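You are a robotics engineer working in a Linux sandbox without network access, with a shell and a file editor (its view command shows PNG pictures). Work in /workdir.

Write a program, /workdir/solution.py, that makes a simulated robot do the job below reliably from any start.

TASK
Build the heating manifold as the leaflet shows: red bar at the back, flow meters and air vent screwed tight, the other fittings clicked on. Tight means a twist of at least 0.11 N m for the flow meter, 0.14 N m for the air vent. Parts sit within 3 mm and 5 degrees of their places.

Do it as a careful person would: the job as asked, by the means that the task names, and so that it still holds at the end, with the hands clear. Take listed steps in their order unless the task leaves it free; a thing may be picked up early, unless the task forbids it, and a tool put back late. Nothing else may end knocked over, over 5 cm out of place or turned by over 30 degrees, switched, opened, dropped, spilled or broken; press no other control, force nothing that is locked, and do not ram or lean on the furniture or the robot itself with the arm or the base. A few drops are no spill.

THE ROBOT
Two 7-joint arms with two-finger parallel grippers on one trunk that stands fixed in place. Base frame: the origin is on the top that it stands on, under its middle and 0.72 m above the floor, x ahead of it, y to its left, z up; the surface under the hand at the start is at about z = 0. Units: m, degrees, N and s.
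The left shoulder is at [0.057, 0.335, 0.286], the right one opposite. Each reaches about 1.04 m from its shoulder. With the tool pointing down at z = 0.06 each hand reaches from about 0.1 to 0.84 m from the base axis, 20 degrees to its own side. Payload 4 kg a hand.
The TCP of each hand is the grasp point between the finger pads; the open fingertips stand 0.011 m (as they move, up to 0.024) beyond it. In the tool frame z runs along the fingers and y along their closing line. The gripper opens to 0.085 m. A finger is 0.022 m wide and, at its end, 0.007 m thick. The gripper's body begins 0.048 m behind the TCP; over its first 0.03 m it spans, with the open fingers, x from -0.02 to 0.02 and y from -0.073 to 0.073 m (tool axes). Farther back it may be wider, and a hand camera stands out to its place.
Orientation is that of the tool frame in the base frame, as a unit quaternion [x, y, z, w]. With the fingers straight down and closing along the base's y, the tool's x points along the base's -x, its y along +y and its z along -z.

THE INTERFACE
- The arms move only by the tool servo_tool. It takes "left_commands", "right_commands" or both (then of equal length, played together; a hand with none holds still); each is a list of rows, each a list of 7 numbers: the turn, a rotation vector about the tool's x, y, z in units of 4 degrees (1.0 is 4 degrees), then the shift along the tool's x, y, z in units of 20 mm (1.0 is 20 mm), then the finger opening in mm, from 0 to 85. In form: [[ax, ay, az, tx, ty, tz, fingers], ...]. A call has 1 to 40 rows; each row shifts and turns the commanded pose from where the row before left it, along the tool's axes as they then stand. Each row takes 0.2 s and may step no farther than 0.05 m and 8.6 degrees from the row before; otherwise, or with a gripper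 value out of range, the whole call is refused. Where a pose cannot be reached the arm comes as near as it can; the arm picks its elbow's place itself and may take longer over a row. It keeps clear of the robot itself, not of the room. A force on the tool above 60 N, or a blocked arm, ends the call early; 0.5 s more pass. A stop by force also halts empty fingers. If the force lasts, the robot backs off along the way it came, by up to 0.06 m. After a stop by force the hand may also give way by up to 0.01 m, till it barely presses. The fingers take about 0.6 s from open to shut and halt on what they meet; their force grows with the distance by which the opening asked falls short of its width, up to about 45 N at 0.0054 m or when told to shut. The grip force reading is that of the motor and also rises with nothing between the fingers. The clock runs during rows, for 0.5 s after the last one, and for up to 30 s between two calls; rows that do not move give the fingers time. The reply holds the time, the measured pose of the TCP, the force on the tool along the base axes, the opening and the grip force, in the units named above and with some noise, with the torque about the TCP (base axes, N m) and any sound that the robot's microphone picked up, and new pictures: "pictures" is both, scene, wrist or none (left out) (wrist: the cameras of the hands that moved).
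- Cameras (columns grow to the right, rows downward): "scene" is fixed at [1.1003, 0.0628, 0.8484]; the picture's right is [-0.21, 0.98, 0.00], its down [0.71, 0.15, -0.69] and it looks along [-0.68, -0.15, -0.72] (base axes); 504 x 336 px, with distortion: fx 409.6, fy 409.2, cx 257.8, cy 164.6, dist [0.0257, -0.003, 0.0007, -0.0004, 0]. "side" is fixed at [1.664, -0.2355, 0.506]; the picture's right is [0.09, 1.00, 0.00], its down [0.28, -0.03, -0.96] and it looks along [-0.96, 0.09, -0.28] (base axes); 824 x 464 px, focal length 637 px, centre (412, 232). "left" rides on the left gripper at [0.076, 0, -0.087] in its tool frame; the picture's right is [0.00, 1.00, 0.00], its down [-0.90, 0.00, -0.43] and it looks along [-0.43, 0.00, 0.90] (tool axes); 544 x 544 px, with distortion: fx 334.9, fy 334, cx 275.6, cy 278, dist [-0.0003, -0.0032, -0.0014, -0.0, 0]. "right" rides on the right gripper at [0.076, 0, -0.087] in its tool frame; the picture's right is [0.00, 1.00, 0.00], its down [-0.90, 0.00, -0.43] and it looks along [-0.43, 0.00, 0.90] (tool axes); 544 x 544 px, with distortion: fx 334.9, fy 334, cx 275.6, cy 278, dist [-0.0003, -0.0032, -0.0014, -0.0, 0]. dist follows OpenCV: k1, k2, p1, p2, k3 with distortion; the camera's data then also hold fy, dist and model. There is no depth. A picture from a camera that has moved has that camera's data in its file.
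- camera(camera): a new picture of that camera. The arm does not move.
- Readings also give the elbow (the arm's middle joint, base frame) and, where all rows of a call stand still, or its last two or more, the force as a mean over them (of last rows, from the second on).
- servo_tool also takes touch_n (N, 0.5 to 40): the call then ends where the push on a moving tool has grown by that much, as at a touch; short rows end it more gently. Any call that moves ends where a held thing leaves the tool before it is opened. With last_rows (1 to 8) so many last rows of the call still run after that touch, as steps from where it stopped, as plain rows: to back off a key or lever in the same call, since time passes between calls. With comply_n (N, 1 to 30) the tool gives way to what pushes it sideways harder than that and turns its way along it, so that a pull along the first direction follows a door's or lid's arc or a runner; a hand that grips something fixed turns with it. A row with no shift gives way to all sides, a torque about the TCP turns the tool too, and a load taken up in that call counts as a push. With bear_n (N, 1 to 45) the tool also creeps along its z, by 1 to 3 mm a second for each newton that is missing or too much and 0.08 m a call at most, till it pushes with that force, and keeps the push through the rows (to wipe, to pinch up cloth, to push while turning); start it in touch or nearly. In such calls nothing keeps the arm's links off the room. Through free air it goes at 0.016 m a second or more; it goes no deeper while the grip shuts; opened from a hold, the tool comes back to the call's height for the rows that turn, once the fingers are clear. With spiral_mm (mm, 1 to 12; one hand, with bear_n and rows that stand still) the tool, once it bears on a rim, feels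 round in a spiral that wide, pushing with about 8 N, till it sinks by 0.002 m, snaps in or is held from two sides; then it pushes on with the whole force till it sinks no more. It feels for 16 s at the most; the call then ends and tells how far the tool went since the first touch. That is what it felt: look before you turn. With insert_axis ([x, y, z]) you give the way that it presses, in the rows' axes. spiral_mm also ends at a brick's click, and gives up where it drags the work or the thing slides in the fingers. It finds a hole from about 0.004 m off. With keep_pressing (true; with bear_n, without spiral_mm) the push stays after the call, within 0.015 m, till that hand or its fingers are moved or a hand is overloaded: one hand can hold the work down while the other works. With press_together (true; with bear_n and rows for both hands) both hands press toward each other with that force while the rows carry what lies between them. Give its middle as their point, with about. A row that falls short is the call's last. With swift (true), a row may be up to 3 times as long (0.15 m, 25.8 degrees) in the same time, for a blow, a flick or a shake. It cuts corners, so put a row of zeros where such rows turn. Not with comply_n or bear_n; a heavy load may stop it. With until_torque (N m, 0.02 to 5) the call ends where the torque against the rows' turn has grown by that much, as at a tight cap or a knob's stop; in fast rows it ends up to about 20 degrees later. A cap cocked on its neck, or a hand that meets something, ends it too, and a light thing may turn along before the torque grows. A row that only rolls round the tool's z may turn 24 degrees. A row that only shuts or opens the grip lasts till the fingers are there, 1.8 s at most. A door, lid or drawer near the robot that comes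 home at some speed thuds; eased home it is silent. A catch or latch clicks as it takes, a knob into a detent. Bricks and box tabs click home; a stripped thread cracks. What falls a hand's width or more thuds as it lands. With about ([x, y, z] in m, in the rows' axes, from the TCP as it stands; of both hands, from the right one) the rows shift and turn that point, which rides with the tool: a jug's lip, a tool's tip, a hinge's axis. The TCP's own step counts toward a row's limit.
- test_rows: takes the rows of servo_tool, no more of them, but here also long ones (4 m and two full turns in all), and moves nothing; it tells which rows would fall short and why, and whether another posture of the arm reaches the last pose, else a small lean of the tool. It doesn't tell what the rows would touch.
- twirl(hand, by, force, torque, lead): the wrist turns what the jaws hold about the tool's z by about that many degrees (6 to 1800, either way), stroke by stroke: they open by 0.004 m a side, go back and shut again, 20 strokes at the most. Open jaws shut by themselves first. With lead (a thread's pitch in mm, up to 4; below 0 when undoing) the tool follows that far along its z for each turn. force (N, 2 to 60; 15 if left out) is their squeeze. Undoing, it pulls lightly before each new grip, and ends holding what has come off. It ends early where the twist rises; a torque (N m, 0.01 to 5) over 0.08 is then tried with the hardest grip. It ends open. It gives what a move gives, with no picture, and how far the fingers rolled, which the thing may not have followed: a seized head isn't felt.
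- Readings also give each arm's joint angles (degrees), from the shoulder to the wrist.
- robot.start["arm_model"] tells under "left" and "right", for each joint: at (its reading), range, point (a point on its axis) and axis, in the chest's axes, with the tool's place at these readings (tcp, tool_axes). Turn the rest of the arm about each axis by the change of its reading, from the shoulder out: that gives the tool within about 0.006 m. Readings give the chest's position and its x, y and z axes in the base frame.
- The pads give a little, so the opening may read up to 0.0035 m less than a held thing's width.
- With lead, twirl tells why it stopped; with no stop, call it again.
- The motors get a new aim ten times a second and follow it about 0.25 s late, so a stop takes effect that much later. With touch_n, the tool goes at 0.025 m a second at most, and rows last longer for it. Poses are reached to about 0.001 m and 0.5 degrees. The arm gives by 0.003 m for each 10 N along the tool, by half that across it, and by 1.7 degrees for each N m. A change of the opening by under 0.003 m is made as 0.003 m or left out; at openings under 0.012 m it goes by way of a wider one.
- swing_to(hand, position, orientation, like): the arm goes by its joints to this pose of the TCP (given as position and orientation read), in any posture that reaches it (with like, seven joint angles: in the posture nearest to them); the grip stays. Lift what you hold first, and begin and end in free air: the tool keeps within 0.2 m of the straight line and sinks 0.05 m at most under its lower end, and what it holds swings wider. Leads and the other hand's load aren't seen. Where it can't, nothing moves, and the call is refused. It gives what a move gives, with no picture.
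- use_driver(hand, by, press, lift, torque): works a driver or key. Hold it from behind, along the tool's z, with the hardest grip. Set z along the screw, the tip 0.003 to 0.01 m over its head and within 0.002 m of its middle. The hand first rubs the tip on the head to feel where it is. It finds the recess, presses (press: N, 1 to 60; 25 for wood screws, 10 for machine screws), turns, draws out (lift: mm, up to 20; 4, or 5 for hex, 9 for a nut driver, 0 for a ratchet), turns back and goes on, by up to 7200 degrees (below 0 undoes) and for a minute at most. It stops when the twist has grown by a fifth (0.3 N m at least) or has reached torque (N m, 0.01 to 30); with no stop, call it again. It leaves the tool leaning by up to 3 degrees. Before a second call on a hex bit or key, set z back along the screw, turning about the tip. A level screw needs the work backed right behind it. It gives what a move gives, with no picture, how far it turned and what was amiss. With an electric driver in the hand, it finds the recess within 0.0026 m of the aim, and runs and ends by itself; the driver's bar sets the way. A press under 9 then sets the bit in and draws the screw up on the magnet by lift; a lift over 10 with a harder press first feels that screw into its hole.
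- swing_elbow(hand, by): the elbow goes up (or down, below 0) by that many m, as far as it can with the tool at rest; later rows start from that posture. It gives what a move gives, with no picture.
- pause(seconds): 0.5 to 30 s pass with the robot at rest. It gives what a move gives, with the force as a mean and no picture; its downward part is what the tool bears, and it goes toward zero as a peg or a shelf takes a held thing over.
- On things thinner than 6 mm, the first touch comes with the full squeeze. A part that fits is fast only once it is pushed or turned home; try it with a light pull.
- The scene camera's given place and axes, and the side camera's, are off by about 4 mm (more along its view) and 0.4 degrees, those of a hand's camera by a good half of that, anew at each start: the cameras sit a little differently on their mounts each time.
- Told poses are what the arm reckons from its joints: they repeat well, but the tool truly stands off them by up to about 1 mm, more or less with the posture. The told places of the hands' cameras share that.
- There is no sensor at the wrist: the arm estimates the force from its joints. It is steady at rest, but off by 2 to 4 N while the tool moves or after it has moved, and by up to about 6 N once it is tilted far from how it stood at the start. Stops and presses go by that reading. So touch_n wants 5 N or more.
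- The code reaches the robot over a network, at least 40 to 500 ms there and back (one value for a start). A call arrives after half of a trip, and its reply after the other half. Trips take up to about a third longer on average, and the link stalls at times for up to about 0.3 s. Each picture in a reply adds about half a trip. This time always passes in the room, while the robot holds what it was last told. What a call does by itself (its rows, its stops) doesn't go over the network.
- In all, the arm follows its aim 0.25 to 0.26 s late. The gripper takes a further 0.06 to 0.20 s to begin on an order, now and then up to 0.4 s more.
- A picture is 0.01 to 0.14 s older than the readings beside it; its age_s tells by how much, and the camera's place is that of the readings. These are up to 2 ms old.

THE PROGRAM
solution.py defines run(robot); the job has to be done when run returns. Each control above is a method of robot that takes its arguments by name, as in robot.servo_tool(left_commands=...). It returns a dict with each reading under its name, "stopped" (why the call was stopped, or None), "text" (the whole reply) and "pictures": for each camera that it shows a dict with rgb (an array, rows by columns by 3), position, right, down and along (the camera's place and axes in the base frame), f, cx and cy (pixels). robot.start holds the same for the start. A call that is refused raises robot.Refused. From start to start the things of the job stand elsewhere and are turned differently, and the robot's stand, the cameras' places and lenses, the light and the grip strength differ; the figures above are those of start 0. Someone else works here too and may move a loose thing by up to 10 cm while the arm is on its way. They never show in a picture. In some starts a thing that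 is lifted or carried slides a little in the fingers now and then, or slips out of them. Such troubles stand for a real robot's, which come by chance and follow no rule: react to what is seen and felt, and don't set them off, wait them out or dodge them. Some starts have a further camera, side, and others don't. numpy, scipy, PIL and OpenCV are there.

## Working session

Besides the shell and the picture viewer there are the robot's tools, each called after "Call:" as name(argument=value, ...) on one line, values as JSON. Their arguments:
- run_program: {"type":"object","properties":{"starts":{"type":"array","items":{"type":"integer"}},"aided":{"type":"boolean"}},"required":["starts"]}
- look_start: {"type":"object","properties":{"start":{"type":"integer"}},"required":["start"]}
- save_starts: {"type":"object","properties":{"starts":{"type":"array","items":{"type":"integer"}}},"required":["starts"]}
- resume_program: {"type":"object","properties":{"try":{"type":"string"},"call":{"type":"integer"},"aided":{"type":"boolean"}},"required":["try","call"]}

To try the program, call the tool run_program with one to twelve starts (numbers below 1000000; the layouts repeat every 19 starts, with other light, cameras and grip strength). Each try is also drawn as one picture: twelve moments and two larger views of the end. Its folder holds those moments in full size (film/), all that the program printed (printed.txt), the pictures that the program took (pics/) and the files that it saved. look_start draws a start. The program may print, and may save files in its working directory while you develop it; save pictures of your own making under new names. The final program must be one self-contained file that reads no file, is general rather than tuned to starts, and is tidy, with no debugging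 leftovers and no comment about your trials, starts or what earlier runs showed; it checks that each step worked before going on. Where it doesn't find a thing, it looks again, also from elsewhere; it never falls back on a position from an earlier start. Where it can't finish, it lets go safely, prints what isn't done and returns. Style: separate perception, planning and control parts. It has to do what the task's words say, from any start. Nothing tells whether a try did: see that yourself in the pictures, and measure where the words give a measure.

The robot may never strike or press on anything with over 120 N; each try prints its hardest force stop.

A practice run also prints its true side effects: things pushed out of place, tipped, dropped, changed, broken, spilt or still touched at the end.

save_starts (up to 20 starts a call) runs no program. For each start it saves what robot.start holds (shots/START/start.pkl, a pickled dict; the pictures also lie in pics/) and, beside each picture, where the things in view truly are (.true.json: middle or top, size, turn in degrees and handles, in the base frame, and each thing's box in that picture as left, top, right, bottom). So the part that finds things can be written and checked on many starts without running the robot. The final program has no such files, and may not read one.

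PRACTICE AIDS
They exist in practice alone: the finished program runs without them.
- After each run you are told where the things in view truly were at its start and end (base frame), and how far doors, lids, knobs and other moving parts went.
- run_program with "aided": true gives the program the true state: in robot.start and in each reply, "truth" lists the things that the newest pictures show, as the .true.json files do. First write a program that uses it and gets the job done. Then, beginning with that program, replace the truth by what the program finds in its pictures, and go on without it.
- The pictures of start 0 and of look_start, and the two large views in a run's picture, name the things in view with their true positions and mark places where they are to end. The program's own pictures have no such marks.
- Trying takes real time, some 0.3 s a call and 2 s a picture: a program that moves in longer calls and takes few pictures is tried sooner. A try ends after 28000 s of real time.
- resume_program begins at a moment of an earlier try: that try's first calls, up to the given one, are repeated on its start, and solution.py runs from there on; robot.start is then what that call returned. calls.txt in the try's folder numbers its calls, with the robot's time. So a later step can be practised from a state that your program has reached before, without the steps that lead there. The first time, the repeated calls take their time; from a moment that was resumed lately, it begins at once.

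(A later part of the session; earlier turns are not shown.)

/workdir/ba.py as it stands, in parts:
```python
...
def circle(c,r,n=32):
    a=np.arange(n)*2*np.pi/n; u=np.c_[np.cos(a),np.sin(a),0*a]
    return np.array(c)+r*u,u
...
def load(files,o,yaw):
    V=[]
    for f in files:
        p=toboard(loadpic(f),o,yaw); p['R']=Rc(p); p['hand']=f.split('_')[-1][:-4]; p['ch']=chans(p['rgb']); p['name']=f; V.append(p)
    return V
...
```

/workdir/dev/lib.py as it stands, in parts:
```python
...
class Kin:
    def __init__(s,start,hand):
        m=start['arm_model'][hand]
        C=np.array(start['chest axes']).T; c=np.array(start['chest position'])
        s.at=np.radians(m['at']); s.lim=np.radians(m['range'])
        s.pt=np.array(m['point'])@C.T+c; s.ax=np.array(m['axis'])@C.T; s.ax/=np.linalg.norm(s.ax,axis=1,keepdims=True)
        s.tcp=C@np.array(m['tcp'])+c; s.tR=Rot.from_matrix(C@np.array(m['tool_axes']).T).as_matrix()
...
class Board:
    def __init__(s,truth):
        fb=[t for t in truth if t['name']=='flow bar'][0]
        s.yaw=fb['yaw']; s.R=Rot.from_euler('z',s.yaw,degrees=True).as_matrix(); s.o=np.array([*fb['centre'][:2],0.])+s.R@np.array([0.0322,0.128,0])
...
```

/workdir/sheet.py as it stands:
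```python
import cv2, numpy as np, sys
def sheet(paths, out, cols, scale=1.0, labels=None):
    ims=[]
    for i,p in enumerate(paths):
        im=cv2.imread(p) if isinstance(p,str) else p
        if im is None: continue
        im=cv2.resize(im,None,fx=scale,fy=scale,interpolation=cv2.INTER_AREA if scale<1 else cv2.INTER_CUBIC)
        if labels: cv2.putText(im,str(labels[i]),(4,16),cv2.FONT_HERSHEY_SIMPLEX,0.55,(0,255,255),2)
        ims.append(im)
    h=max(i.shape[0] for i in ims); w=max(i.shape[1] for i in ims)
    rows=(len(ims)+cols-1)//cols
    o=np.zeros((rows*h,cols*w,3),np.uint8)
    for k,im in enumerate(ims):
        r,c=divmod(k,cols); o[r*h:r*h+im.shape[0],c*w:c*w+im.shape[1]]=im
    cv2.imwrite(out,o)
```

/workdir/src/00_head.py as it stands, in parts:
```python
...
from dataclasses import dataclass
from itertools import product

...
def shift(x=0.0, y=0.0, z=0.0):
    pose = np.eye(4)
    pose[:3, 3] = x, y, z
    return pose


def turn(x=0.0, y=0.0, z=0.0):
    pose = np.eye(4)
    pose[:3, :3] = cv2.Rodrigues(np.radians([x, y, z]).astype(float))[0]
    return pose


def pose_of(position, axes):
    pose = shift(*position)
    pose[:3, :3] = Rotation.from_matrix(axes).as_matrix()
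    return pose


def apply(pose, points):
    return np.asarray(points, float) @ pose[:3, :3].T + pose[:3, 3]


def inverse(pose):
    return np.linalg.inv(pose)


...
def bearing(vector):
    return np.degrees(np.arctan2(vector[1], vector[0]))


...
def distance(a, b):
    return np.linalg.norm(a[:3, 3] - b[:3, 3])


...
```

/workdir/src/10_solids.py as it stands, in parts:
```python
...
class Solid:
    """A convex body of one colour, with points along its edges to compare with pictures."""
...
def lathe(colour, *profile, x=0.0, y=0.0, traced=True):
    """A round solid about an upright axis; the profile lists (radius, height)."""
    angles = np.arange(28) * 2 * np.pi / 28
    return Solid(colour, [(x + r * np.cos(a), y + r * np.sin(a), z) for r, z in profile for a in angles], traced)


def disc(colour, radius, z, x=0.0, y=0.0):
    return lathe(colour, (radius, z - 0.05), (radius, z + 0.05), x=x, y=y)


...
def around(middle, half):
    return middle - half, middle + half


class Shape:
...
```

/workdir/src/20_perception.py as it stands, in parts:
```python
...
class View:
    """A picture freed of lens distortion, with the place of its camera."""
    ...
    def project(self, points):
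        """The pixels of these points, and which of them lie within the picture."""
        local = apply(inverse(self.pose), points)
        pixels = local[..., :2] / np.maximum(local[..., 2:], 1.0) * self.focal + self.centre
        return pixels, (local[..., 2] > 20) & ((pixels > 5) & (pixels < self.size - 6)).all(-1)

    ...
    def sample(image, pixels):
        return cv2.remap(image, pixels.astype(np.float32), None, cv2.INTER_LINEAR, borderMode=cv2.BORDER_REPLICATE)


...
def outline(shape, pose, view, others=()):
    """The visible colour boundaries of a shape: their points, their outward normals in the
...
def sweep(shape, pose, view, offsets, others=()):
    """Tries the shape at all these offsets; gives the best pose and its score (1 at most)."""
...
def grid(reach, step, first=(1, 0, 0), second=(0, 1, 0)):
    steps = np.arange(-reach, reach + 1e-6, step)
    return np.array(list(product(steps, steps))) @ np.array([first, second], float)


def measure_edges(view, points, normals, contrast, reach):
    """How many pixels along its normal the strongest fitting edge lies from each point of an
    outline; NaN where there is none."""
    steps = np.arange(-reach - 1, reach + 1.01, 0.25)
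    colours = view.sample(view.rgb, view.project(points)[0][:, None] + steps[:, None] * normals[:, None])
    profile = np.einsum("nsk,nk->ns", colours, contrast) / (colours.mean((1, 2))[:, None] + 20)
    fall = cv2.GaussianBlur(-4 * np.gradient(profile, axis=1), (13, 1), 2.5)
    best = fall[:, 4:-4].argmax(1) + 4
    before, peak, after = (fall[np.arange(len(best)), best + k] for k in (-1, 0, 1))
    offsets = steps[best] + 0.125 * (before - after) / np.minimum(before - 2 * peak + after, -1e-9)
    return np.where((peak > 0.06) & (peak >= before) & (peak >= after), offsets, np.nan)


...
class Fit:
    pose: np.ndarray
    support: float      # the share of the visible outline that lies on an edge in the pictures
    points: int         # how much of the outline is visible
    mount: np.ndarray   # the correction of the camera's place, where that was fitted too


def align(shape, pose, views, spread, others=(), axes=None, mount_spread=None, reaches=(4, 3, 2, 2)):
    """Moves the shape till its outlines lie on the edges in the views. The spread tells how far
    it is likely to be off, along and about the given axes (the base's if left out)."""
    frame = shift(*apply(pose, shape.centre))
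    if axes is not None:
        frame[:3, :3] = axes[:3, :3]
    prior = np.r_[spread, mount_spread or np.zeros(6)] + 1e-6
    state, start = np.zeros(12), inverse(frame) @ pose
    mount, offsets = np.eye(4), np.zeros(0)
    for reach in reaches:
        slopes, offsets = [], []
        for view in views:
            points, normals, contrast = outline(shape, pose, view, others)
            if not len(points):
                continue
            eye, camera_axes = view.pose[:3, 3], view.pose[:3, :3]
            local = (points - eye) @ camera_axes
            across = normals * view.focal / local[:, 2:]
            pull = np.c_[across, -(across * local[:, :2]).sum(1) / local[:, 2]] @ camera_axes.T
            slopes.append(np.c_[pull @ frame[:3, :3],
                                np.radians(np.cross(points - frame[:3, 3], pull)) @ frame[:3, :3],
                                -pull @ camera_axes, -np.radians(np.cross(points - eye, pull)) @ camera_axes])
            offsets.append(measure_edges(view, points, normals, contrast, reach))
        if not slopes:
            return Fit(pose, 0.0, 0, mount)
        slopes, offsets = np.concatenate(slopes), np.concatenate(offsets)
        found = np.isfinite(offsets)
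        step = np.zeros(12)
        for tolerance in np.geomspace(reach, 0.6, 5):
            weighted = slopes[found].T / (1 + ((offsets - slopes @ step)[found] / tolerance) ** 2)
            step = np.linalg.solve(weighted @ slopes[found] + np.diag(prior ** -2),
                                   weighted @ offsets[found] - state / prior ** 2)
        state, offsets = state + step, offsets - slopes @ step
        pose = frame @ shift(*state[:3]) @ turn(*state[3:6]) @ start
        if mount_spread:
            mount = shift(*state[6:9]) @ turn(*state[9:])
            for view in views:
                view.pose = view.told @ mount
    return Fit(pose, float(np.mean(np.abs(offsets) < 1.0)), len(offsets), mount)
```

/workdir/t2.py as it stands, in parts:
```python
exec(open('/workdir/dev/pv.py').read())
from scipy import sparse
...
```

```bash
cd /workdir; cat > src/15_kit.py <<'EOF'
@dataclass(eq=False)
class Kind:
    name: str
    shape: Shape
    marks: list                # one or two patches to spot it by: (colour, radius, place)
    period: int = 0            # it looks the same after this turn about z; 0 if it is round
    raised: float = 0.0        # the height of its origin over the board, as it comes in the kit
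    hold: tuple = (0, 0, 0)    # the middle of where the pads hold it
    tip_height: float = 0.0    # how low the fingertips go on it
    width: float = 0.0         # its width between the pads
    fastening: str = "rest"    # rest, click or screw
    entry: float = 0.0         # how far it sinks from the rim of its seat till it is home
    torque: float = 0.0        # N m to tighten it with


def plate_shape():
    solids = [box("slate", (-181, 155), (-70, 70), (0, 6.3), traced=False)]
    solids += [box(colour, (-179.5, -123.5), around(y, 10), (6.3, 6.4)) for colour, y in (("red", 42), ("blue", -42))]
    for x, y in product((-111, 111), (-42, 42)):
        solids.append(box("black", around(x, 9.6), around(y, 23.8), (6.3, 29.2)))
        solids += [box("black", around(x, 9.6), around(y + side, 3.4), (29.2, 42.7)) for side in (-20.4, 20.4)]
    return Shape(*solids)


def socket(x, outer, inner):
    return [lathe("brass", (outer, 32), (outer, 46.8), x=x), disc("black", inner, 46.85, x=x)]


def bar_kind(name, colour, fittings):
    shape = Shape(box("grey", (-165, 160), (-16, 16), (0, 32), traced=False),
                  box("grey", (-226, -165), (-15, 15), (1, 31), traced=False),
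                  box("grey", (-85, 85), (-10, 10), (-14, 0), traced=False),
                  lathe("grey", (8, 30), (8, 43.6), x=SPINDLE_X, traced=False),
                  box("brass", around(SPINDLE_X, 3.35), (-2, 2), (43.6, 53.6)),
                  *[box(colour, around(x, 2.5), (-18.4, 18.4), (-3.5, 35.5)) for x in (-125.2, 125.2)],
                  *socket(THERMOMETER_X, 8.65, 4.7), *fittings)
    return Kind(name, shape, [(colour, 8, (x, 0, 33)) for x in (-125.2, 125.2)], period=360, raised=18,
                hold=(-25, 0, 16), tip_height=7, width=32, entry=14)


def handle_kind(colour):
    wing = (18.5, 19.4), (12.6, 19.4), (8.2, 15.8), (8.2, 2), (18.7, 4.7)
    shape = Shape(lathe(colour, (9, 0), (9, 13.1), (6.1, 16.1)),
                  *[Solid(colour, [(side * x, y, z) for x, z in wing for y in (-3.6, 3.6)]) for side in (1, -1)])
    return Kind(f"{colour} valve handle", shape, [(colour, 10, (0, 0, 10))], period=180,
                hold=(0, 0, 8), tip_height=3.5, width=16, fastening="click", entry=10)


BOARD_TOP = 18.0
BOARD_X, BOARD_Y = (-470, 390), (-245, 90)     # the kit's board, in the frame of the plate
CIRCUITS_X, VENT_X, THERMOMETER_X, SPINDLE_X = (-75, -25, 25, 75), 145.2, -150.2, -191.5
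THREAD_PITCH, THREAD_TRAVEL = 1.5, 4.6

PLATE = Kind("plate", plate_shape(), [("red", 14, (-151.5, 42, 6)), ("blue", 14, (-151.5, -42, 6))], period=360)
FLOW_BAR = bar_kind("flow bar", "red", [s for x in (*CIRCUITS_X, VENT_X) for s in socket(x, 12.25, 8.2)])
RETURN_BAR = bar_kind("return bar", "blue",
                      [lathe("brass", (11.45, 32), (11.45, 43.4), (10.2, 46.2), x=x) for x in CIRCUITS_X]
                      + [lathe("brass", (11, 32), (11, 44), x=VENT_X, traced=False)])
CLAMP = Kind("bar clamp",
             Shape(box("black", (-8.4, 8.4), (-23.7, 23.7), (18.2, 26.3)),
                   *[box("black", (-8.4, 8.4), around(y, 3.4), (0, 18.2)) for y in (-20.3, 20.3)],
                   *[disc("white", 3.3, 26.35, y=y) for y in (-19, 19)]),
             [("white", 3.3, (0, y, 26.3)) for y in (-19, 19)], period=180,
             hold=(0, 0, 14), tip_height=5, width=48, fastening="click", entry=15)
METER = Kind("flow meter",
             Shape(lathe("brass", (7.5, 0), (7.5, 12.5), traced=False),
                   lathe("red", (13.6, 12.5), (13.6, 26), (11.3, 27.8)),
                   lathe("white", (7.6, 27.8), (7.6, 62), (5.9, 64.2))),
             [("red", 14, (0, 0, 20))], raised=2,
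             hold=(0, 0, 48), tip_height=35, width=15, fastening="screw", entry=11.7, torque=0.2)
VENT = Kind("air vent",
            Shape(lathe("brass", (7.5, 0), (7.5, 14), traced=False), lathe("brass", (14, 14), (14, 47.5)),
                  lathe("brass", (15.4, 47.5), (15.4, 51.8), (6, 54)), lathe("black", (4.4, 54), (4.4, 62))),
            [("brass", 16, (0, 0, 36))], raised=2,
            hold=(0, 0, 38), tip_height=27, width=30, fastening="screw", entry=11.7, torque=0.25)
ACTUATOR = Kind("valve actuator",
                Shape(lathe("grey", (17, 0), (17, 7.8), traced=False),
                      lathe("white", (20.1, 7.8), (20.1, 44), (18.1, 48.1)), lathe("blue", (10, 48.1), (10, 51))),
                [("blue", 10, (0, 0, 51))], hold=(0, 0, 32), tip_height=19, width=40, fastening="click", entry=12)
THERMOMETER = Kind("dial thermometer",
                   Shape(lathe("grey", (4, 0), (4, 12), traced=False),
                         lathe("grey", (19.5, 12), (19.5, 23.5), traced=False),
                         disc("silver", 19.6, 23.6), disc("white", 18.05, 25.9)),
                   [("white", 19, (0, 0, 26))], raised=2,
                   hold=(0, 0, 19), tip_height=12, width=40, fastening="click", entry=11.5)
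RED_HANDLE, BLUE_HANDLE = handle_kind("red"), handle_kind("blue")


@dataclass(eq=False)
class Seat:
    kind: Kind
    host: Kind
    place: tuple               # where the part's origin ends, in the frame of its host

    def __str__(self):
        return f"{self.kind.name} at x = {self.place[0]:.0f} mm on the {self.host.name}"


# The leaflet's steps, in its order.
SEATS = [Seat(FLOW_BAR, PLATE, (0, 42, 28)), Seat(RETURN_BAR, PLATE, (0, -42, 28)),
         *[Seat(CLAMP, bar, (x, 0, 17)) for x in (111, -111) for bar in (FLOW_BAR, RETURN_BAR)],
         *[Seat(METER, FLOW_BAR, (x, 0, 35.2)) for x in CIRCUITS_X],
         Seat(VENT, FLOW_BAR, (VENT_X, 0, 35.2)),
         *[Seat(ACTUATOR, RETURN_BAR, (x, 0, 34)) for x in CIRCUITS_X],
         *[Seat(THERMOMETER, bar, (THERMOMETER_X, 0, 35.4)) for bar in (FLOW_BAR, RETURN_BAR)],
         Seat(RED_HANDLE, FLOW_BAR, (SPINDLE_X, 0, 44)), Seat(BLUE_HANDLE, RETURN_BAR, (SPINDLE_X, 0, 44))]


def fingertip_reach(gap):
    """How far the fingertips stand beyond the TCP at this opening."""
    return np.sqrt(57.15 ** 2 - (gap / 2 - 5.4) ** 2) - 32.85


@lru_cache(maxsize=None)
def hand_shape(gap):
    """The gripper with its camera, in the tool frame."""
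    half, tip = gap / 2, fingertip_reach(gap)
    finger = (half, tip), (half + 7.5, tip), (half + 15, tip - 22), (half + 15, tip - 40), (half, tip - 40)
    linkage = (half, tip - 36), (half + 32, tip - 33), (73, -60), (8, -60)
    solids = [box("black", (-36, 36), (-40, 40), (-110, -49)), box("black", (55, 100), (-24, 24), (-125, -70))]
    for side in (1, -1):
        solids += [Solid("black", [(x, side * y, z) for x in (-across, across) for y, z in profile])
                   for profile, across in ((finger, 11.5), (linkage, 20))]
    return Shape(*solids)


EOF
sed -i 's/^from itertools import product/from functools import lru_cache\nfrom itertools import product/' src/00_head.py
cat > src/25_detect.py <<'EOF'
@dataclass
class Area:
    """A level rectangle, given in a frame."""
    frame: np.ndarray
    xs: tuple
    ys: tuple


def spots(view, area, colour, radius, height, count):
    """The places in the area that look most like a patch of this colour at this height."""
    step = max(1.0, radius / 5)
    x, y = np.meshgrid(np.arange(*area.xs, step), np.arange(*area.ys, step))
    points = apply(area.frame, np.stack([x, y, np.zeros_like(x)], -1))
    points[..., 2] = height
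    pixels, inside = view.project(points)
    tone = view.sample(view.log @ np.float32(TONES[colour]), pixels)
    inner, outer = (cv2.GaussianBlur(tone, (0, 0), share * radius / step) for share in (0.5, 1.3))
    strength = (inner - outer) * inside
    peaks = (strength == cv2.dilate(strength, np.ones((5, 5), np.uint8))) & (strength > 0.03)
    return points[peaks][np.argsort(-strength[peaks])[:count]]


def guesses(kind, view, area, level):
    """Poses of a part standing on this level that would explain the patches of colour in view."""
    found = [spots(view, area, colour, radius, level + place[2], 24) for colour, radius, place in kind.marks]
    places = np.array([place for _, _, place in kind.marks], float)
    if len(places) == 1:
        yaws = range(0, kind.period, 15) or [bearing(area.frame[:, 0])]
        return [shift(*spot) @ turn(z=yaw) @ shift(*-places[0]) for spot in found[0][:12] for yaw in yaws]
    span = places[1] - places[0]
    return [shift(*(a + b) / 2) @ turn(z=bearing(b - a) - bearing(span)) @ shift(*-places.mean(0))
            for a, b in product(*found) if abs(np.linalg.norm(b - a) / np.linalg.norm(span) - 1) < 0.12]


def standing_spread(kind, across=5.0):
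    return [across, across, 0.5, 0, 0, 8 if kind.period else 0]


def detect(kind, views, area, level, others=()):
    """All parts of a kind that stand on this level in the area, the surest first."""
    fits = []
    for view in views:
        swept = [sweep(kind.shape, pose, view, grid(7.5, 1.5), others) for pose in guesses(kind, view, area, level)]
        for pose, _ in distinct(swept, 0.2):
            fit = align(kind.shape, pose, [view], standing_spread(kind), others, reaches=(5, 4, 3, 2, 2))
            fits.append((fit.pose, fit.support * sweep(kind.shape, fit.pose, view, grid(0, 1), others)[1], fit))
    return fits


def distinct(scored, least):
    """Of poses with their scores: the good ones, best first, without near repeats."""
    kept = []
    for pose, score in sorted(scored, key=lambda item: -item[1]):
        if score >= least and all(distance(pose, other) > 14 for other, _ in kept):
            kept.append((pose, score))
    return kept


EOF
cat > dev/pv.py <<'EOF'
import sys,json,pickle,glob,os,time
sys.path.insert(0,'/workdir')
from sheet import sheet
for f in sorted(glob.glob('/workdir/src/*.py')): exec(compile(open(f).read(),f,'exec'))
np.set_printoptions(precision=2,suppress=True,linewidth=170)
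def loadpic(path):
    d=json.load(open(path.replace('.png','.json'))); d['rgb']=cv2.imread(path)[:,:,::-1].copy(); return d
def draw(view,items,s=2,others=()):
    im=cv2.resize((255*(view.rgb.clip(0,255)[:,:,::-1]/255)**0.8).astype(np.uint8),None,fx=s,fy=s,interpolation=cv2.INTER_CUBIC)
    for shape,pose in items:
        pts,n,c=outline(shape,pose,view,[o for o in list(items)+list(others) if o[1] is not pose])
        if not len(pts): continue
        off=measure_edges(view,pts,n,c,2)
        for p,o in zip(view.project(pts)[0],off):
            cv2.circle(im,tuple(((p+.5)*s*4-2).astype(int)),4,(0,255,0) if abs(o)<1 else (255,0,255),-1,cv2.LINE_AA,2)
    return im
CAM=pose_of((76,0,-87),np.array([[0,1,0],[-0.9032,0,-0.4293],[-0.4293,0,0.9032]]).T)
def board_of(n):
    t=[t for t in json.load(open(f'/workdir/shots/{n}/pics/000_scene.true.json'))['things'] if t['name']=='flow bar'][0]
    return shift(t['centre'][0]*1000,t['centre'][1]*1000,0)@turn(z=t['yaw'])@shift(32.2,128)
EOF
cat > t1.py <<'EOF'
exec(open('dev/pv.py').read())
A=Area(np.eye(4),(0,950),(-700,700))
for n in [i for i in range(19) if i!=11]:
    B=board_of(n); v=View(loadpic(f'shots/{n}/pics/000_scene.png')); t=time.time(); out=[]
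    for kind,place in ((PLATE,(0,0,18)),(FLOW_BAR,(0,-128,36)),(RETURN_BAR,(0,-200,36))):
        r=sorted(detect(kind,[v],A,place[2]),key=lambda x:-x[1])[:2]
        out.append(' / '.join(f"{(inverse(B)@p)[:2,3]-place[:2]} {bearing((inverse(B)@p)[:,0]):.1f} s{s:.2f} u{f.support:.2f}" for p,s,f in r))
    print(n,' || '.join(out),round(time.time()-t,1))
EOF
python t1.py
```

```text
0 [-12.68  -6.38] 0.6 s0.77 u0.83 / [-12.79  -6.51] 0.6 s0.77 u0.83 || [-11.32  -3.43] 0.4 s0.71 u0.91 / [-13.03  -8.59] 2.5 s0.29 u0.53 || [-10.73  -2.39] 0.4 s0.75 u0.95 / [-18.09  70.4 ] 180.0 s0.15 u0.34 1.2
1 [4.29 9.63] 0.4 s0.84 u0.91 / [340.1  176.77] 62.6 s0.12 u0.33 || [8.56 9.16] 0.2 s0.45 u0.75 ||  0.8
2 [ 2.91 -7.63] -0.3 s0.81 u0.89 / [  4.83 -21.84] -5.4 s0.29 u0.42 || [ 3.56 -4.97] -0.5 s0.51 u0.78 / [ 3.43 -5.17] -0.4 s0.51 u0.77 || [ 3.1  -5.43] -0.5 s0.60 u0.86 1.2
3 [11.68  8.97] 0.1 s0.79 u0.86 || [14.24  8.63] 0.1 s0.54 u0.85 || [13.14  8.65] 0.3 s0.47 u0.86 / [13.09 31.89] -161.0 s0.06 u0.27 0.9
4 [7.03 4.7 ] -0.1 s0.81 u0.87 / [557.5  191.23] -51.4 s0.09 u0.35 || [8.61 3.84] -0.3 s0.58 u0.92 || [7.1  3.06] -0.1 s0.57 u0.86 / [10.8  77.14] -179.9 s0.20 u0.55 0.8
5 [-8.98 -2.19] -0.3 s0.79 u0.86 / [-9.33 -2.28] -0.3 s0.79 u0.86 || [-7.74 -2.58] -0.2 s0.55 u0.85 || [-8.67 -2.68] -0.0 s0.47 u0.85 / [-82.04  56.22] 128.5 s0.04 u0.20 0.8
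6 [-5.45  4.39] -0.1 s0.79 u0.90 || [-7.9  5.5] 179.5 s0.25 u0.49 ||  0.5
7 [1.06 6.04] 0.0 s0.79 u0.86 / [-5.33 51.03] 19.4 s0.08 u0.28 || [2.86 6.89] -0.0 s0.52 u0.80 || [2.52 6.28] -0.2 s0.53 u0.85 / [ 0.9  30.74] -161.8 s0.08 u0.30 0.8
8 [-0.79  0.98] -0.1 s0.83 u0.89 || [0.57 1.97] -0.4 s0.52 u0.81 || [0.1 1.6] 179.8 s0.48 u0.76 / [0.35 1.77] 179.8 s0.48 u0.75 0.7
9 [-6.38  4.3 ] 0.1 s0.81 u0.88 / [318.45 164.15] 60.8 s0.08 u0.28 || [-5.33  5.34] 0.1 s0.57 u0.83 || [-5.2   5.86] 0.1 s0.58 u0.91 / [-20.21  76.54] 179.6 s0.18 u0.40 0.9
10 [11.92  0.82] 0.2 s0.80 u0.84 / [17.01 49.5 ] 20.0 s0.11 u0.28 || [15.16  0.47] 0.1 s0.61 u0.89 / [66.84  1.69] 1.5 s0.15 u0.46 || [14.79 -0.39] 0.2 s0.59 u0.87 0.8
12 [3.79 5.35] 0.0 s0.73 u0.81 / [  7.98 -13.48] -7.4 s0.23 u0.37 || [5.16 7.01] -0.3 s0.55 u0.81 / [55.87  8.14] -0.1 s0.09 u0.34 || [5.2  6.66] -0.2 s0.60 u0.88 1.0
13 [ 7.68 -0.1 ] 0.2 s0.84 u0.90 / [339.05 160.67] 60.4 s0.11 u0.31 || [10.62 -0.15] 0.0 s0.51 u0.80 || [10.54  0.11] 0.2 s0.51 u0.83 0.8
14 [-2.97  9.37] 0.1 s0.82 u0.90 / [493.37 186.23] -67.5 s0.07 u0.31 || [-1.   9.9] -179.8 s0.39 u0.67 / [204.76  57.2 ] 37.3 s0.06 u0.22 || [-0.73  9.68] 0.1 s0.68 u0.95 / [ 0.24 83.91] 0.4 s0.25 u0.63 0.9
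15 [-3.46 -0.47] 0.1 s0.80 u0.86 / [-3.35 -0.44] 0.1 s0.80 u0.86 || [-1.82  0.19] 0.1 s0.69 u0.96 / [47.8   0.82] -179.2 s0.12 u0.42 || [-2.    0.29] 0.1 s0.71 u0.98 / [-9.91 73.24] 179.6 s0.16 u0.37 1.0
16 [-9.36  3.32] 0.4 s0.78 u0.85 / [ -55.71 -325.88] -82.9 s0.10 u0.31 || [-11.75   4.58] 0.5 s0.56 u0.80 / [-62.87   4.86] 0.7 s0.15 u0.44 ||  0.7
17 [10.47  1.65] 0.4 s0.80 u0.87 / [11.03  1.85] 0.4 s0.80 u0.86 || [13.95  0.9 ] 0.2 s0.47 u0.78 || [13.9   0.68] 0.4 s0.41 u0.78 0.8
18 [-11.62  -4.94] 0.4 s0.85 u0.92 / [-11.27  -4.77] 0.4 s0.85 u0.92 || [-8.39 -3.72] 0.1 s0.50 u0.79 || [-6.83 -2.49] -179.5 s0.43 u0.74 / [-22.6   68.86] 180.0 s0.19 u0.43 0.8
```

```bash
cd /workdir; python - <<'EOF'
s=open('src/25_detect.py').read()
s=s.replace("distinct(swept, 0.2)","distinct(kind, swept, 0.2)").replace("def distinct(scored, least):","def distinct(kind, scored, least):")
s=s.replace("if score >= least and all(distance(pose, other) > 14 for other, _ in kept):","middle = shift(*kind.shape.centre)\n        if score >= least and all(distance(pose @ middle, other @ middle) > 14 for other, _ in kept):")
open('src/25_detect.py','w').write(s)
EOF
cat > t1.py <<'EOF'
exec(open('dev/pv.py').read())
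LAY={PLATE:[(0,0)],FLOW_BAR:[(0,-128)],RETURN_BAR:[(0,-200)],CLAMP:[(-273-48*i,-115) for i in range(4)],METER:[(217.3,40),(279.3,40),(341.3,40),(217.3,-28)],VENT:[(279.3,-28)],ACTUATOR:[(x,y) for x in (-268,-343) for y in (42,-33)],THERMOMETER:[(222,-125),(302,-125)],RED_HANDLE:[(-288,-195)],BLUE_HANDLE:[(-368,-195)]}
res={k:([],[],[]) for k in LAY}
fs=[(n,f'shots/{n}/pics/000_{h}.png') for n in range(19) if n!=11 for h in ('left','right')]+[(4,f) for f in sorted(glob.glob('runs/007_start4/pics/*[hf]t.png'))[2::2]]
t=time.time()
for n,f in fs:
    B=board_of(n); v=View(loadpic(f)); v.blockers=[(hand_shape(85),v.told@inverse(CAM))]; A=Area(B,BOARD_X,BOARD_Y)
    for kind,places in LAY.items():
        z=18+kind.raised; r=detect(kind,[v],A,z); hit={}
        for p,s,fit in r:
            q=inverse(B)@p; d=[np.linalg.norm(q[:2,3]-x) for x in places]; i=np.argmin(d)
            if d[i]<10 and (not kind.period or abs((bearing(q[:,0])+kind.period/2)%kind.period-kind.period/2)<10): hit[i]=max(hit.get(i,(0,)),(s,fit.support,fit.points))
            elif s>0.25: res[kind][1].append((round(s,2),round(fit.support,2),fit.points,tuple(q[:2,3].round().astype(int).tolist()),f[-22:]))
        for i,x in enumerate(places):
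            P=B@shift(*x,z); c=apply(P,kind.shape.centre); px,ins=v.project(c)
            if i in hit: res[kind][0].append(round(hit[i][0],2))
            elif ins and px[1]<320 and px.min()>40 and px.max()<500: res[kind][2].append((f[-22:],i,px.round()))
print(time.time()-t,len(fs))
for k,(a,b,c) in res.items(): print(k.name,'TRUE',np.percentile(a,[0,10,50,100]) if a else 0,len(a),'\n   FALSE',[(float(x[0]),*x[1:]) for x in sorted(b)[::-1][:4]],'\n   MISS',len(c),c[:4])
EOF
python t1.py
```

```text
91.58826065063477 56
plate TRUE [0.12 0.15 0.57 0.87] 13 
   FALSE [(0.68, 0.87, 70, (-2, -13), 'rt4/pics/021_right.png'), (0.37, 0.5, 48, (-370, -106), 's/3/pics/000_right.png'), (0.3, 0.67, 15, (241, -269), 's/8/pics/000_right.png'), (0.27, 0.65, 23, (68, -345), 's/18/pics/000_left.png')] 
   MISS 8 [('s/4/pics/000_right.png', 0, array([382., 243.])), ('ts/6/pics/000_left.png', 0, array([ 79., 207.])), ('s/10/pics/000_left.png', 0, array([ 43., 191.])), ('/18/pics/000_right.png', 0, array([413., 260.]))]
flow bar TRUE [0.09 0.43 0.64 0.85] 20 
   FALSE [(0.65, 0.84, 433, (3, -126), 's/3/pics/000_right.png'), (0.62, 0.81, 462, (1, -127), '/13/pics/000_right.png'), (0.59, 0.79, 447, (-4, -128), 'ts/6/pics/000_left.png'), (0.53, 0.74, 493, (-2, -129), '/16/pics/000_right.png')] 
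   MISS 8 [('s/0/pics/000_right.png', 0, array([458., 228.])), ('s/2/pics/000_right.png', 0, array([496., 223.])), ('rt4/pics/010_right.png', 0, array([322., 267.])), ('rt4/pics/027_right.png', 0, array([272., 184.]))]
return bar TRUE [0.09 0.44 0.6  0.92] 23 
   FALSE [(0.92, 1.0, 43, (0, -203), '/18/pics/000_right.png'), (0.8, 0.88, 209, (1, -200), '/13/pics/000_right.png'), (0.74, 0.85, 246, (-4, -204), 'rt4/pics/005_right.png'), (0.73, 0.85, 242, (-3, -205), 'rt4/pics/007_right.png')] 
   MISS 7 [('s/0/pics/000_right.png', 0, array([493., 272.])), ('s/3/pics/000_right.png', 0, array([429., 311.])), ('s/10/pics/000_left.png', 0, array([170., 316.])), ('rt4/pics/013_right.png', 0, array([489., 291.]))]
bar clamp TRUE [0.45 0.66 0.91 1.  ] 41 
   FALSE [(0.73, 0.74, 23, (-375, -107), 's/8/pics/000_right.png'), (0.37, 0.71, 21, (-203, -146), 'rt4/pics/018_right.png'), (0.37, 0.6, 50, (120, -181), 'ts/4/pics/000_left.png'), (0.35, 0.57, 49, (120, -181), 'art4/pics/001_left.png')] 
   MISS 1 [('s/6/pics/000_right.png', 1, array([157., 311.]))]
flow meter TRUE [0.   0.71 0.82 0.92] 48 
   FALSE [(0.39, 0.64, 22, (-284, -190), '/16/pics/000_right.png'), (0.36, 0.67, 18, (-277, -186), 's/8/pics/000_right.png'), (0.31, 0.62, 13, (141, -107), 's/8/pics/000_right.png'), (0.27, 0.48, 96, (-141, -127), 's/4/pics/000_right.png')] 
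   MISS 0 []
air vent TRUE [0.29 0.34 0.77 0.88] 11 
   FALSE [(0.94, 1.0, 19, (98, -233), 'art4/pics/073_left.png'), (0.68, 0.87, 23, (-25, -233), 'art4/pics/073_left.png'), (0.62, 0.76, 29, (7, -230), 'art4/pics/078_left.png'), (0.57, 0.79, 14, (27, -250), 'rt4/pics/030_right.png')] 
   MISS 0 []
valve actuator TRUE [0.29 0.77 0.92 0.99] 63 
   FALSE [(0.75, 0.82, 17, (124, -217), '/16/pics/000_right.png'), (0.43, 0.64, 33, (123, -216), 'art4/pics/059_left.png'), (0.33, 0.59, 44, (128, -216), 'art4/pics/073_left.png'), (0.3, 0.5, 12, (-51, -214), 's/8/pics/000_right.png')] 
   MISS 0 []
dial thermometer TRUE [0.   0.42 0.56 0.76] 37 
   FALSE [(0.45, 0.61, 18, (77, -218), 'art4/pics/059_left.png'), (0.45, 0.53, 116, (-108, -145), 's/4/pics/000_right.png'), (0.44, 0.51, 112, (-100, -145), '/18/pics/000_right.png'), (0.43, 0.51, 116, (-98, -142), '/14/pics/000_right.png')] 
   MISS 2 [('ts/5/pics/000_left.png', 1, array([289.,  72.])), ('ts/9/pics/000_left.png', 0, array([275., 109.]))]
red valve handle TRUE [0.52 0.76 0.84 0.9 ] 19 
   FALSE [(0.85, 1.0, 12, (223, -33), '/12/pics/000_right.png'), (0.66, 0.77, 13, (-135, 40), 'rt4/pics/005_right.png'), (0.55, 0.71, 17, (222, -33), '/13/pics/000_right.png'), (0.45, 0.77, 26, (-300, -193), 'ts/7/pics/000_left.png')] 
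   MISS 0 []
blue valve handle TRUE [0.82 0.84 0.9  0.95] 6 
   FALSE [(0.68, 0.83, 23, (151, -224), '/16/pics/000_right.png'), (0.63, 0.8, 20, (-380, 29), '/13/pics/000_right.png'), (0.63, 0.75, 16, (-164, -45), 'rt4/pics/024_right.png'), (0.62, 0.77, 30, (137, -209), '/16/pics/000_right.png')] 
   MISS 0 []
```

```bash
cd /workdir; python - <<'EOF'
s=open('src/20_perception.py').read()
s=s.replace('''    outline; NaN where there is none."""''','''    outline (NaN where there is none), and how clear that edge is, from 0 to 1."""''')
s=s.replace("    return np.where((peak > 0.06) & (peak >= before) & (peak >= after), offsets, np.nan)","    return np.where((peak > 0.05) & (peak >= before) & (peak >= after), offsets, np.nan), np.tanh(peak / 0.12)")
s=s.replace('''    support: float      # the share of the visible outline that lies on an edge in the pictures
    points: int         # how much of the outline is visible
''','''    support: float      # the share of the visible outline that lies on clear edges in the pictures
''')
s=s.replace("    mount, offsets = np.eye(4), np.zeros(0)\n","    mount, support = np.eye(4), 0.0\n")
s=s.replace("        slopes, offsets = [], []\n","        slopes, edges = [], []\n").replace("offsets.append(measure_edges(","edges.append(measure_edges(")
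s=s.replace("return Fit(pose, 0.0, 0, mount)","return Fit(pose, 0.0, mount)")
s=s.replace("slopes, offsets = np.concatenate(slopes), np.concatenate(offsets)","slopes, (offsets, clearness) = np.concatenate(slopes), np.concatenate(edges, axis=1)")
s=s.replace("        state, offsets = state + step, offsets - slopes @ step\n","        support = clearness[np.abs(offsets - slopes @ step) < 1.2].sum() / (len(offsets) + 15)\n        state += step\n")
s=s.replace("    return Fit(pose, float(np.mean(np.abs(offsets) < 1.0)), len(offsets), mount)","    return Fit(pose, support, mount)")
open('src/20_perception.py','w').write(s)
s=open('src/25_detect.py').read()
i=s.index("def standing_spread")
s=s[:i]+'''def distinct(kind, scored, least):
    """Of poses with their scores: the good ones, best first, without near repeats."""
    kept, middle = [], shift(*kind.shape.centre)
    for pose, score in sorted(scored, key=lambda item: -item[1]):
        if score >= least and all(distance(pose @ middle, other @ middle) > 14 for other, _ in kept):
            kept.append((pose, score))
    return kept


def standing_spread(kind):
    return [5, 5, 0.3, 0, 0, 8 if kind.period else 0]


def detect(kind, views, area, level, others=()):
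    """The poses of all parts of a kind that stand on this level in the area, the surest first."""
    scored = []
    for view in views:
        swept = [sweep(kind.shape, pose, view, grid(7.5, 1.5), others) for pose in guesses(kind, view, area, level)]
        for pose, _ in distinct(kind, swept, 0.25):
            fit = align(kind.shape, pose, [view], standing_spread(kind), others, reaches=(5, 4, 3))
            scored.append((fit.pose, fit.support))
    fits = [align(kind.shape, pose, views, standing_spread(kind), others, reaches=(3, 2, 2))
            for pose, _ in distinct(kind, scored, 0.25)]
    return [pose for pose, _ in distinct(kind, [(fit.pose, fit.support) for fit in fits], SURE)]


def locate(kind, pose, views, others=(), reach=12):
    """The pose of a part that is expected near this one, or None if it is not there."""
    pose, _ = sweep(kind.shape, pose, views[0], grid(reach, 1.0), others)
    fit = align(kind.shape, pose, views, standing_spread(kind), others)
    return fit.pose if fit.support >= SURE else None


def locate_held(kind, pose, view, tool, others=()):
    """The pose of a part that may have slid or swung between the pads, or None if it is not seen."""
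    hinge = shift(*apply(pose, kind.hold)) @ pose_of((0, 0, 0), tool[:3, :3])
    slides = grid(12, 1.0, tool[:3, 0], tool[:3, 2])
    swept = [sweep(kind.shape, hinge @ turn(y=swing) @ inverse(hinge) @ pose, view, slides, others)
             for swing in (0, -6, 6, -12, 12, -20, 20)]
    starts = [pose, max(swept, key=lambda item: item[1])[0]]
    fits = [align(kind.shape, start, [view], [4, 0.5, 4, 0.5, 6, 1], others, axes=tool) for start in starts]
    fit = max(fits, key=lambda fit: fit.support + 0.05 * (fit is fits[0]))
    return fit.pose if fit.support >= SURE else None


def calibrate(kind, pose, views):
    """How a hand's camera really sits on its mount, from views of one thing at several turns
    and heights of the hand. Gives that correction, or None, and the pose of the thing."""
    spread, mount_spread = [10, 10, 0.05, 0, 0, 2], [3, 3, 3, 0.4, 0.4, 0.4]
    seen = [sweep(kind.shape, pose, view, grid(24, 1.5))[0] for view in views]
    pose = shift(*np.mean([each[:3, 3] for each in seen], 0) - pose[:3, 3]) @ pose
    fit = align(kind.shape, pose, views, spread, mount_spread=mount_spread, reaches=(14, 10, 7, 5, 3, 2, 2))
    return (fit.mount if fit.support >= SURE else None), fit.pose


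'''
s=s.replace("@dataclass\nclass Area:","SURE = 0.4   # the support from which a fit is believed\n\n\n@dataclass\nclass Area:")
open('src/25_detect.py','w').write(s)
s=open('dev/pv.py').read().replace("off=measure_edges(view,pts,n,c,2)","off=measure_edges(view,pts,n,c,2)[0]"); open('dev/pv.py','w').write(s)
import pickle,numpy as np
st=pickle.load(open('shots/4/start.pkl','rb')); print(st.keys()); print(st['arm_model']['left']); print({k:v for k,v in st['pictures']['left'].items() if k!='rgb'})
EOF
cat runs/013_start4/printed.txt | cut -c1-420; cat runs/014_start0/printed.txt | cut -c1-300 | head -20
```

```text
dict_keys(['stopped', 'text', 'time', 'left_position', 'left_orientation', 'left_contact_force', 'left_torque', 'left_finger_gap', 'left_grasp_force', 'left_joint angles', 'left_elbow', 'right_position', 'right_orientation', 'right_contact_force', 'right_torque', 'right_finger_gap', 'right_grasp_force', 'right_joint angles', 'right_elbow', 'chest position', 'chest axes', 'pictures', 'arm_model'])
{'at': [29.74, 18.59, 60.35, 101.31, -17.09, 70.11, -144.56], 'range': [[-175.0, 175.0], [-126.0, 126.0], [-175.0, 175.0], [2.0, 145.0], [-175.0, 175.0], [-117.0, 117.0], [-175.0, 175.0]], 'point': [[0.06, 0.33, -0.1283], [0.0627, 0.3347, 0.0], [0.1241, 0.3069, 0.1994], [0.1853, 0.2683, 0.3971], [0.3483, 0.3761, 0.3243], [0.4297, 0.4335, 0.2883], [0.4297, 0.4334, 0.1208]], 'axis': [[0.0, 0.0, -1.0], [0.4961, 0.8683, 0.0], [0.2768, -0.1581, 0.9478], [-0.4699, 0.8381, 0.2771], [0.7676, 0.5429, -0.3405], [-0.5772, 0.8166, 0.0008], [-0.0007, 0.0004, -1.0]], 'slides': [False, False, False, False, False, False, False], 'tcp': [0.4296, 0.4335, -0.0212], 'tool_axes': [[-1.0, 0.0032, 0.0007], [0.0032, 1.0, 0.0004], [-0.0007, 0.0004, -1.0]]}
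{'position': array([0.3538, 0.4338, 0.3507]), 'right': array([2.2e-03, 1.0e+00, 9.0e-04]), 'down': array([ 0.9029, -0.0024,  0.43  ]), 'along': array([ 4.300e-01, -2.000e-04, -9.029e-01]), 'f': 334.9, 'cx': 275.6, 'cy': 278.0, 'fy': 334.0, 'dist': array([-0.0003, -0.0032, -0.0014, -0.    ,  0.    ]), 'model': 'radial', 'age_s': 0.099}
                       t222 [279.  -26.4  70.5] yaw -89.8 lean [0. 0.] F [ 0.3 -1.2  2.4] T [-0.1   0.06  0.11] gap 29.9 44.5 q7 -56.2 
go 279.3 -28 215       t225 [278.3 -28.9 215.1] yaw -89.8 lean [0. 0.] F [ 0.5 -0.7 -0.6] T [-0.    0.07 -0.11] gap 29.9 44.7 q7 -63.2 
go 145 42 215          t227 [144.2  41.1 215.3] yaw -89.8 lean [ 0.1 -0.1] F [-0.1 -0.1  0.5] T [ 0.   -0.12 -0.03] gap 29.9 45.1 q7 -86.4 
go 145 42 153          t229 [144.2  41.2 153.2] yaw -89.8 lean [0. 0.] F [-0.6  0.2 -0.7] T [-0.09 -0.    0.09] gap 29.9 44.8 q7 -82.8 
go 145 42 118          t232 [144.9  41.5 136.3] yaw -89.8 lean [-0.   0.3] F [0.8 0.5 1.1] T [-0.15  0.05  0.12] gap 29.9 45.2 q7 -81.5 stopped in row 11 (left hand): TOUCH; 
bear 6                 t234 [144.9  41.4 136.3] yaw -89.8 lean [0.1 0.4] F [2.7 2.4 6. ] T [-0.11  0.05  0.11] gap 29.9 44.4 q7 -81.5 
twirl {'by': 1500, 'force': 20, 'torque': 0.2, 'lead': 1.5} t300 [145.1  42.9 133.3] yaw -40.0 lean [ 0.  -0.6] F [-0.4  0.3 -0.1] T [-0.06 -0.05 -0.11] gap 44.9 0.0 q7 173.8 fingers rolled: 1030.0 | strokes: 6
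twirl {'by': 90, 'force': 20, 'torque': 0.2, 'lead': 1.5} t320 [145.6  42.1 132.8] yaw 28.5 lean [-0.  -0.8] F [-0.9 -0.2 -0.3] T [-0.12 -0.11  0.06] gap 44.9 0.1 q7 120.0 fingers rolled: 31.0 | strokes: 2 | stopped: the twist at the wrist rose to the torque asked for
twirl {'by': 90, 'force': 20, 'torque': 0.25, 'lead': 1.5} t332 [145.4  41.7 132.9] yaw 20.7 lean [-0.  -0.6] F [ 1. -1.  0.] T [0.06 0.13 0.01] gap 44.9 0.1 q7 126.0 fingers rolled: 2.0 | strokes: 2 | stopped: the twist at the wrist rose to the torque asked for
twirl {'by': 90, 'force': 20, 'torque': 0.3, 'lead': 1.5} t345 [145.2  41.5 132.7] yaw 12.3 lean [ 0.1 -0.6] F [ 0.6 -0.1  0.7] T [-0.24  0.01 -0.04] gap 44.4 0.1 q7 132.6 fingers rolled: 2.0 | strokes: 2 | stopped: the twist at the wrist rose to the torque asked for
twirl {'by': 90, 'force': 20, 'torque': 0.4, 'lead': 1.5} t356 [145.3  41.  132.7] yaw 5.2 lean [ 0.  -0.5] F [-0.4  0.1  2.1] T [-0.17  0.03  0.06] gap 44.9 0.1 q7 138.1 fingers rolled: 2.0 | strokes: 2 | stopped: the twist at the wrist rose to the torque asked for
twirl {'by': 90, 'force': 45, 'torque': 0.2, 'lead': 1.5} t368 [145.3  41.2 132.7] yaw 2.9 lean [ 0.  -0.3] F [-0.3 -0.9  1.3] T [ 0.13 -0.05  0.02] gap 44.9 0.0 q7 139.9 fingers rolled: 1.0 | strokes: 2 | stopped: the twist at the wrist rose to the torque asked for
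twirl {'by': 90, 'force': 45, 'torque': 0.7, 'lead': 1.5} t383 [145.4  41.3 132.5] yaw -37.7 lean [-0.2 -0.3] F [ 0.8  1.  -0.1] T [-0.24  0.05  0.01] gap 44.9 0.1 q7 171.4 fingers rolled: 29.0 | strokes: 2 | stopped: the twist at the wrist rose to the torque asked for
swing [ -42.   18.    3.   63.    1.   98. -135.] [-40.4, 18.5, 5.9, 63.2, -1.7, 98.3, -134.1] [0.1592, 0.4209, 0.685] 14.3
go 0 0 330             t16 [  0.5   0.1 329.5] yaw -90.0 lean [-0.2  0.2] F [-0.9  0.5 -0.5] T [-0.32 -0.3  -0.22] gap 39.7 0.0 q7 77.9 
[0.1711, -0.32, 0.692]
test 301.8 -125 200 -90 every row is in reach
go 301.8 -125 200      t19 [ 301.6 -125.5  201.2] yaw -89.8 lean [-0.1  0.2] F [-0.1  1.6 -0.9] T [-0.43 -0.13  0.04] gap 39.7 0.1 q7 43.1 
[59.1, 48.7, -38.0, 60.3, 28.0, 79.4, 43.1] [0.2272, -0.065, 0.5668]
test 301.8 -125 54 -90 every row is in reach
test 279.3 -28 200 -90 every row is in reach
go 279.3 -28 200       t21 [279.5 -28.2 200.2] yaw -89.8 lean [-0.2  0.2] F [0.4 0.1 0.5] T [-0.23 -0.09 -0.02] gap 39.7 0.1 q7 35.9 
[55.1, 37.2, -40.6, 83.8, 25.0, 68.5, 35.9] [0.2091, -0.1281, 0.624]
test 279.3 -28 54 -90 every row is in reach
test 279.3 40 200 -90 every row is in reach
go 279.3 40 200        t22 [279.2  40.4 200.2] yaw -89.8 lean [-0.3  0. ] F [0.4 0.4 0.8] T [-0.4   0.04  0.01] gap 39.7 0.2 q7 30.4 
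[55.7, 30.6, -42.5, 95.3, 22.8, 63.2, 30.4] [0.184, -0.1601, 0.65]
test 279.3 40 54 -90 every row is in reach
test 341.3 40 200 -90 every row is in reach
go 341.3 40 200        t24 [341.9  40.  200. ] yaw -89.9 lean [-0.4  0.2] F [-0.6  1.6  0.1] T [-0.47 -0.01 -0.1 ] gap 39.7 0.2 q7 25.1 
[65.0, 35.7, -40.8, 86.5, 24.4, 67.4, 25.1] [0.169, -0.1141, 0.6303]
test 341.3 40 54 -90 every row is in reach
swing [ 69.  33. -32.  87.  20.  66.  30.] [68.7, 33.6, -33.5, 86.9, 19.6, 65.6, 29.1] [0.15, -0.118, 0.638] 24.8
```

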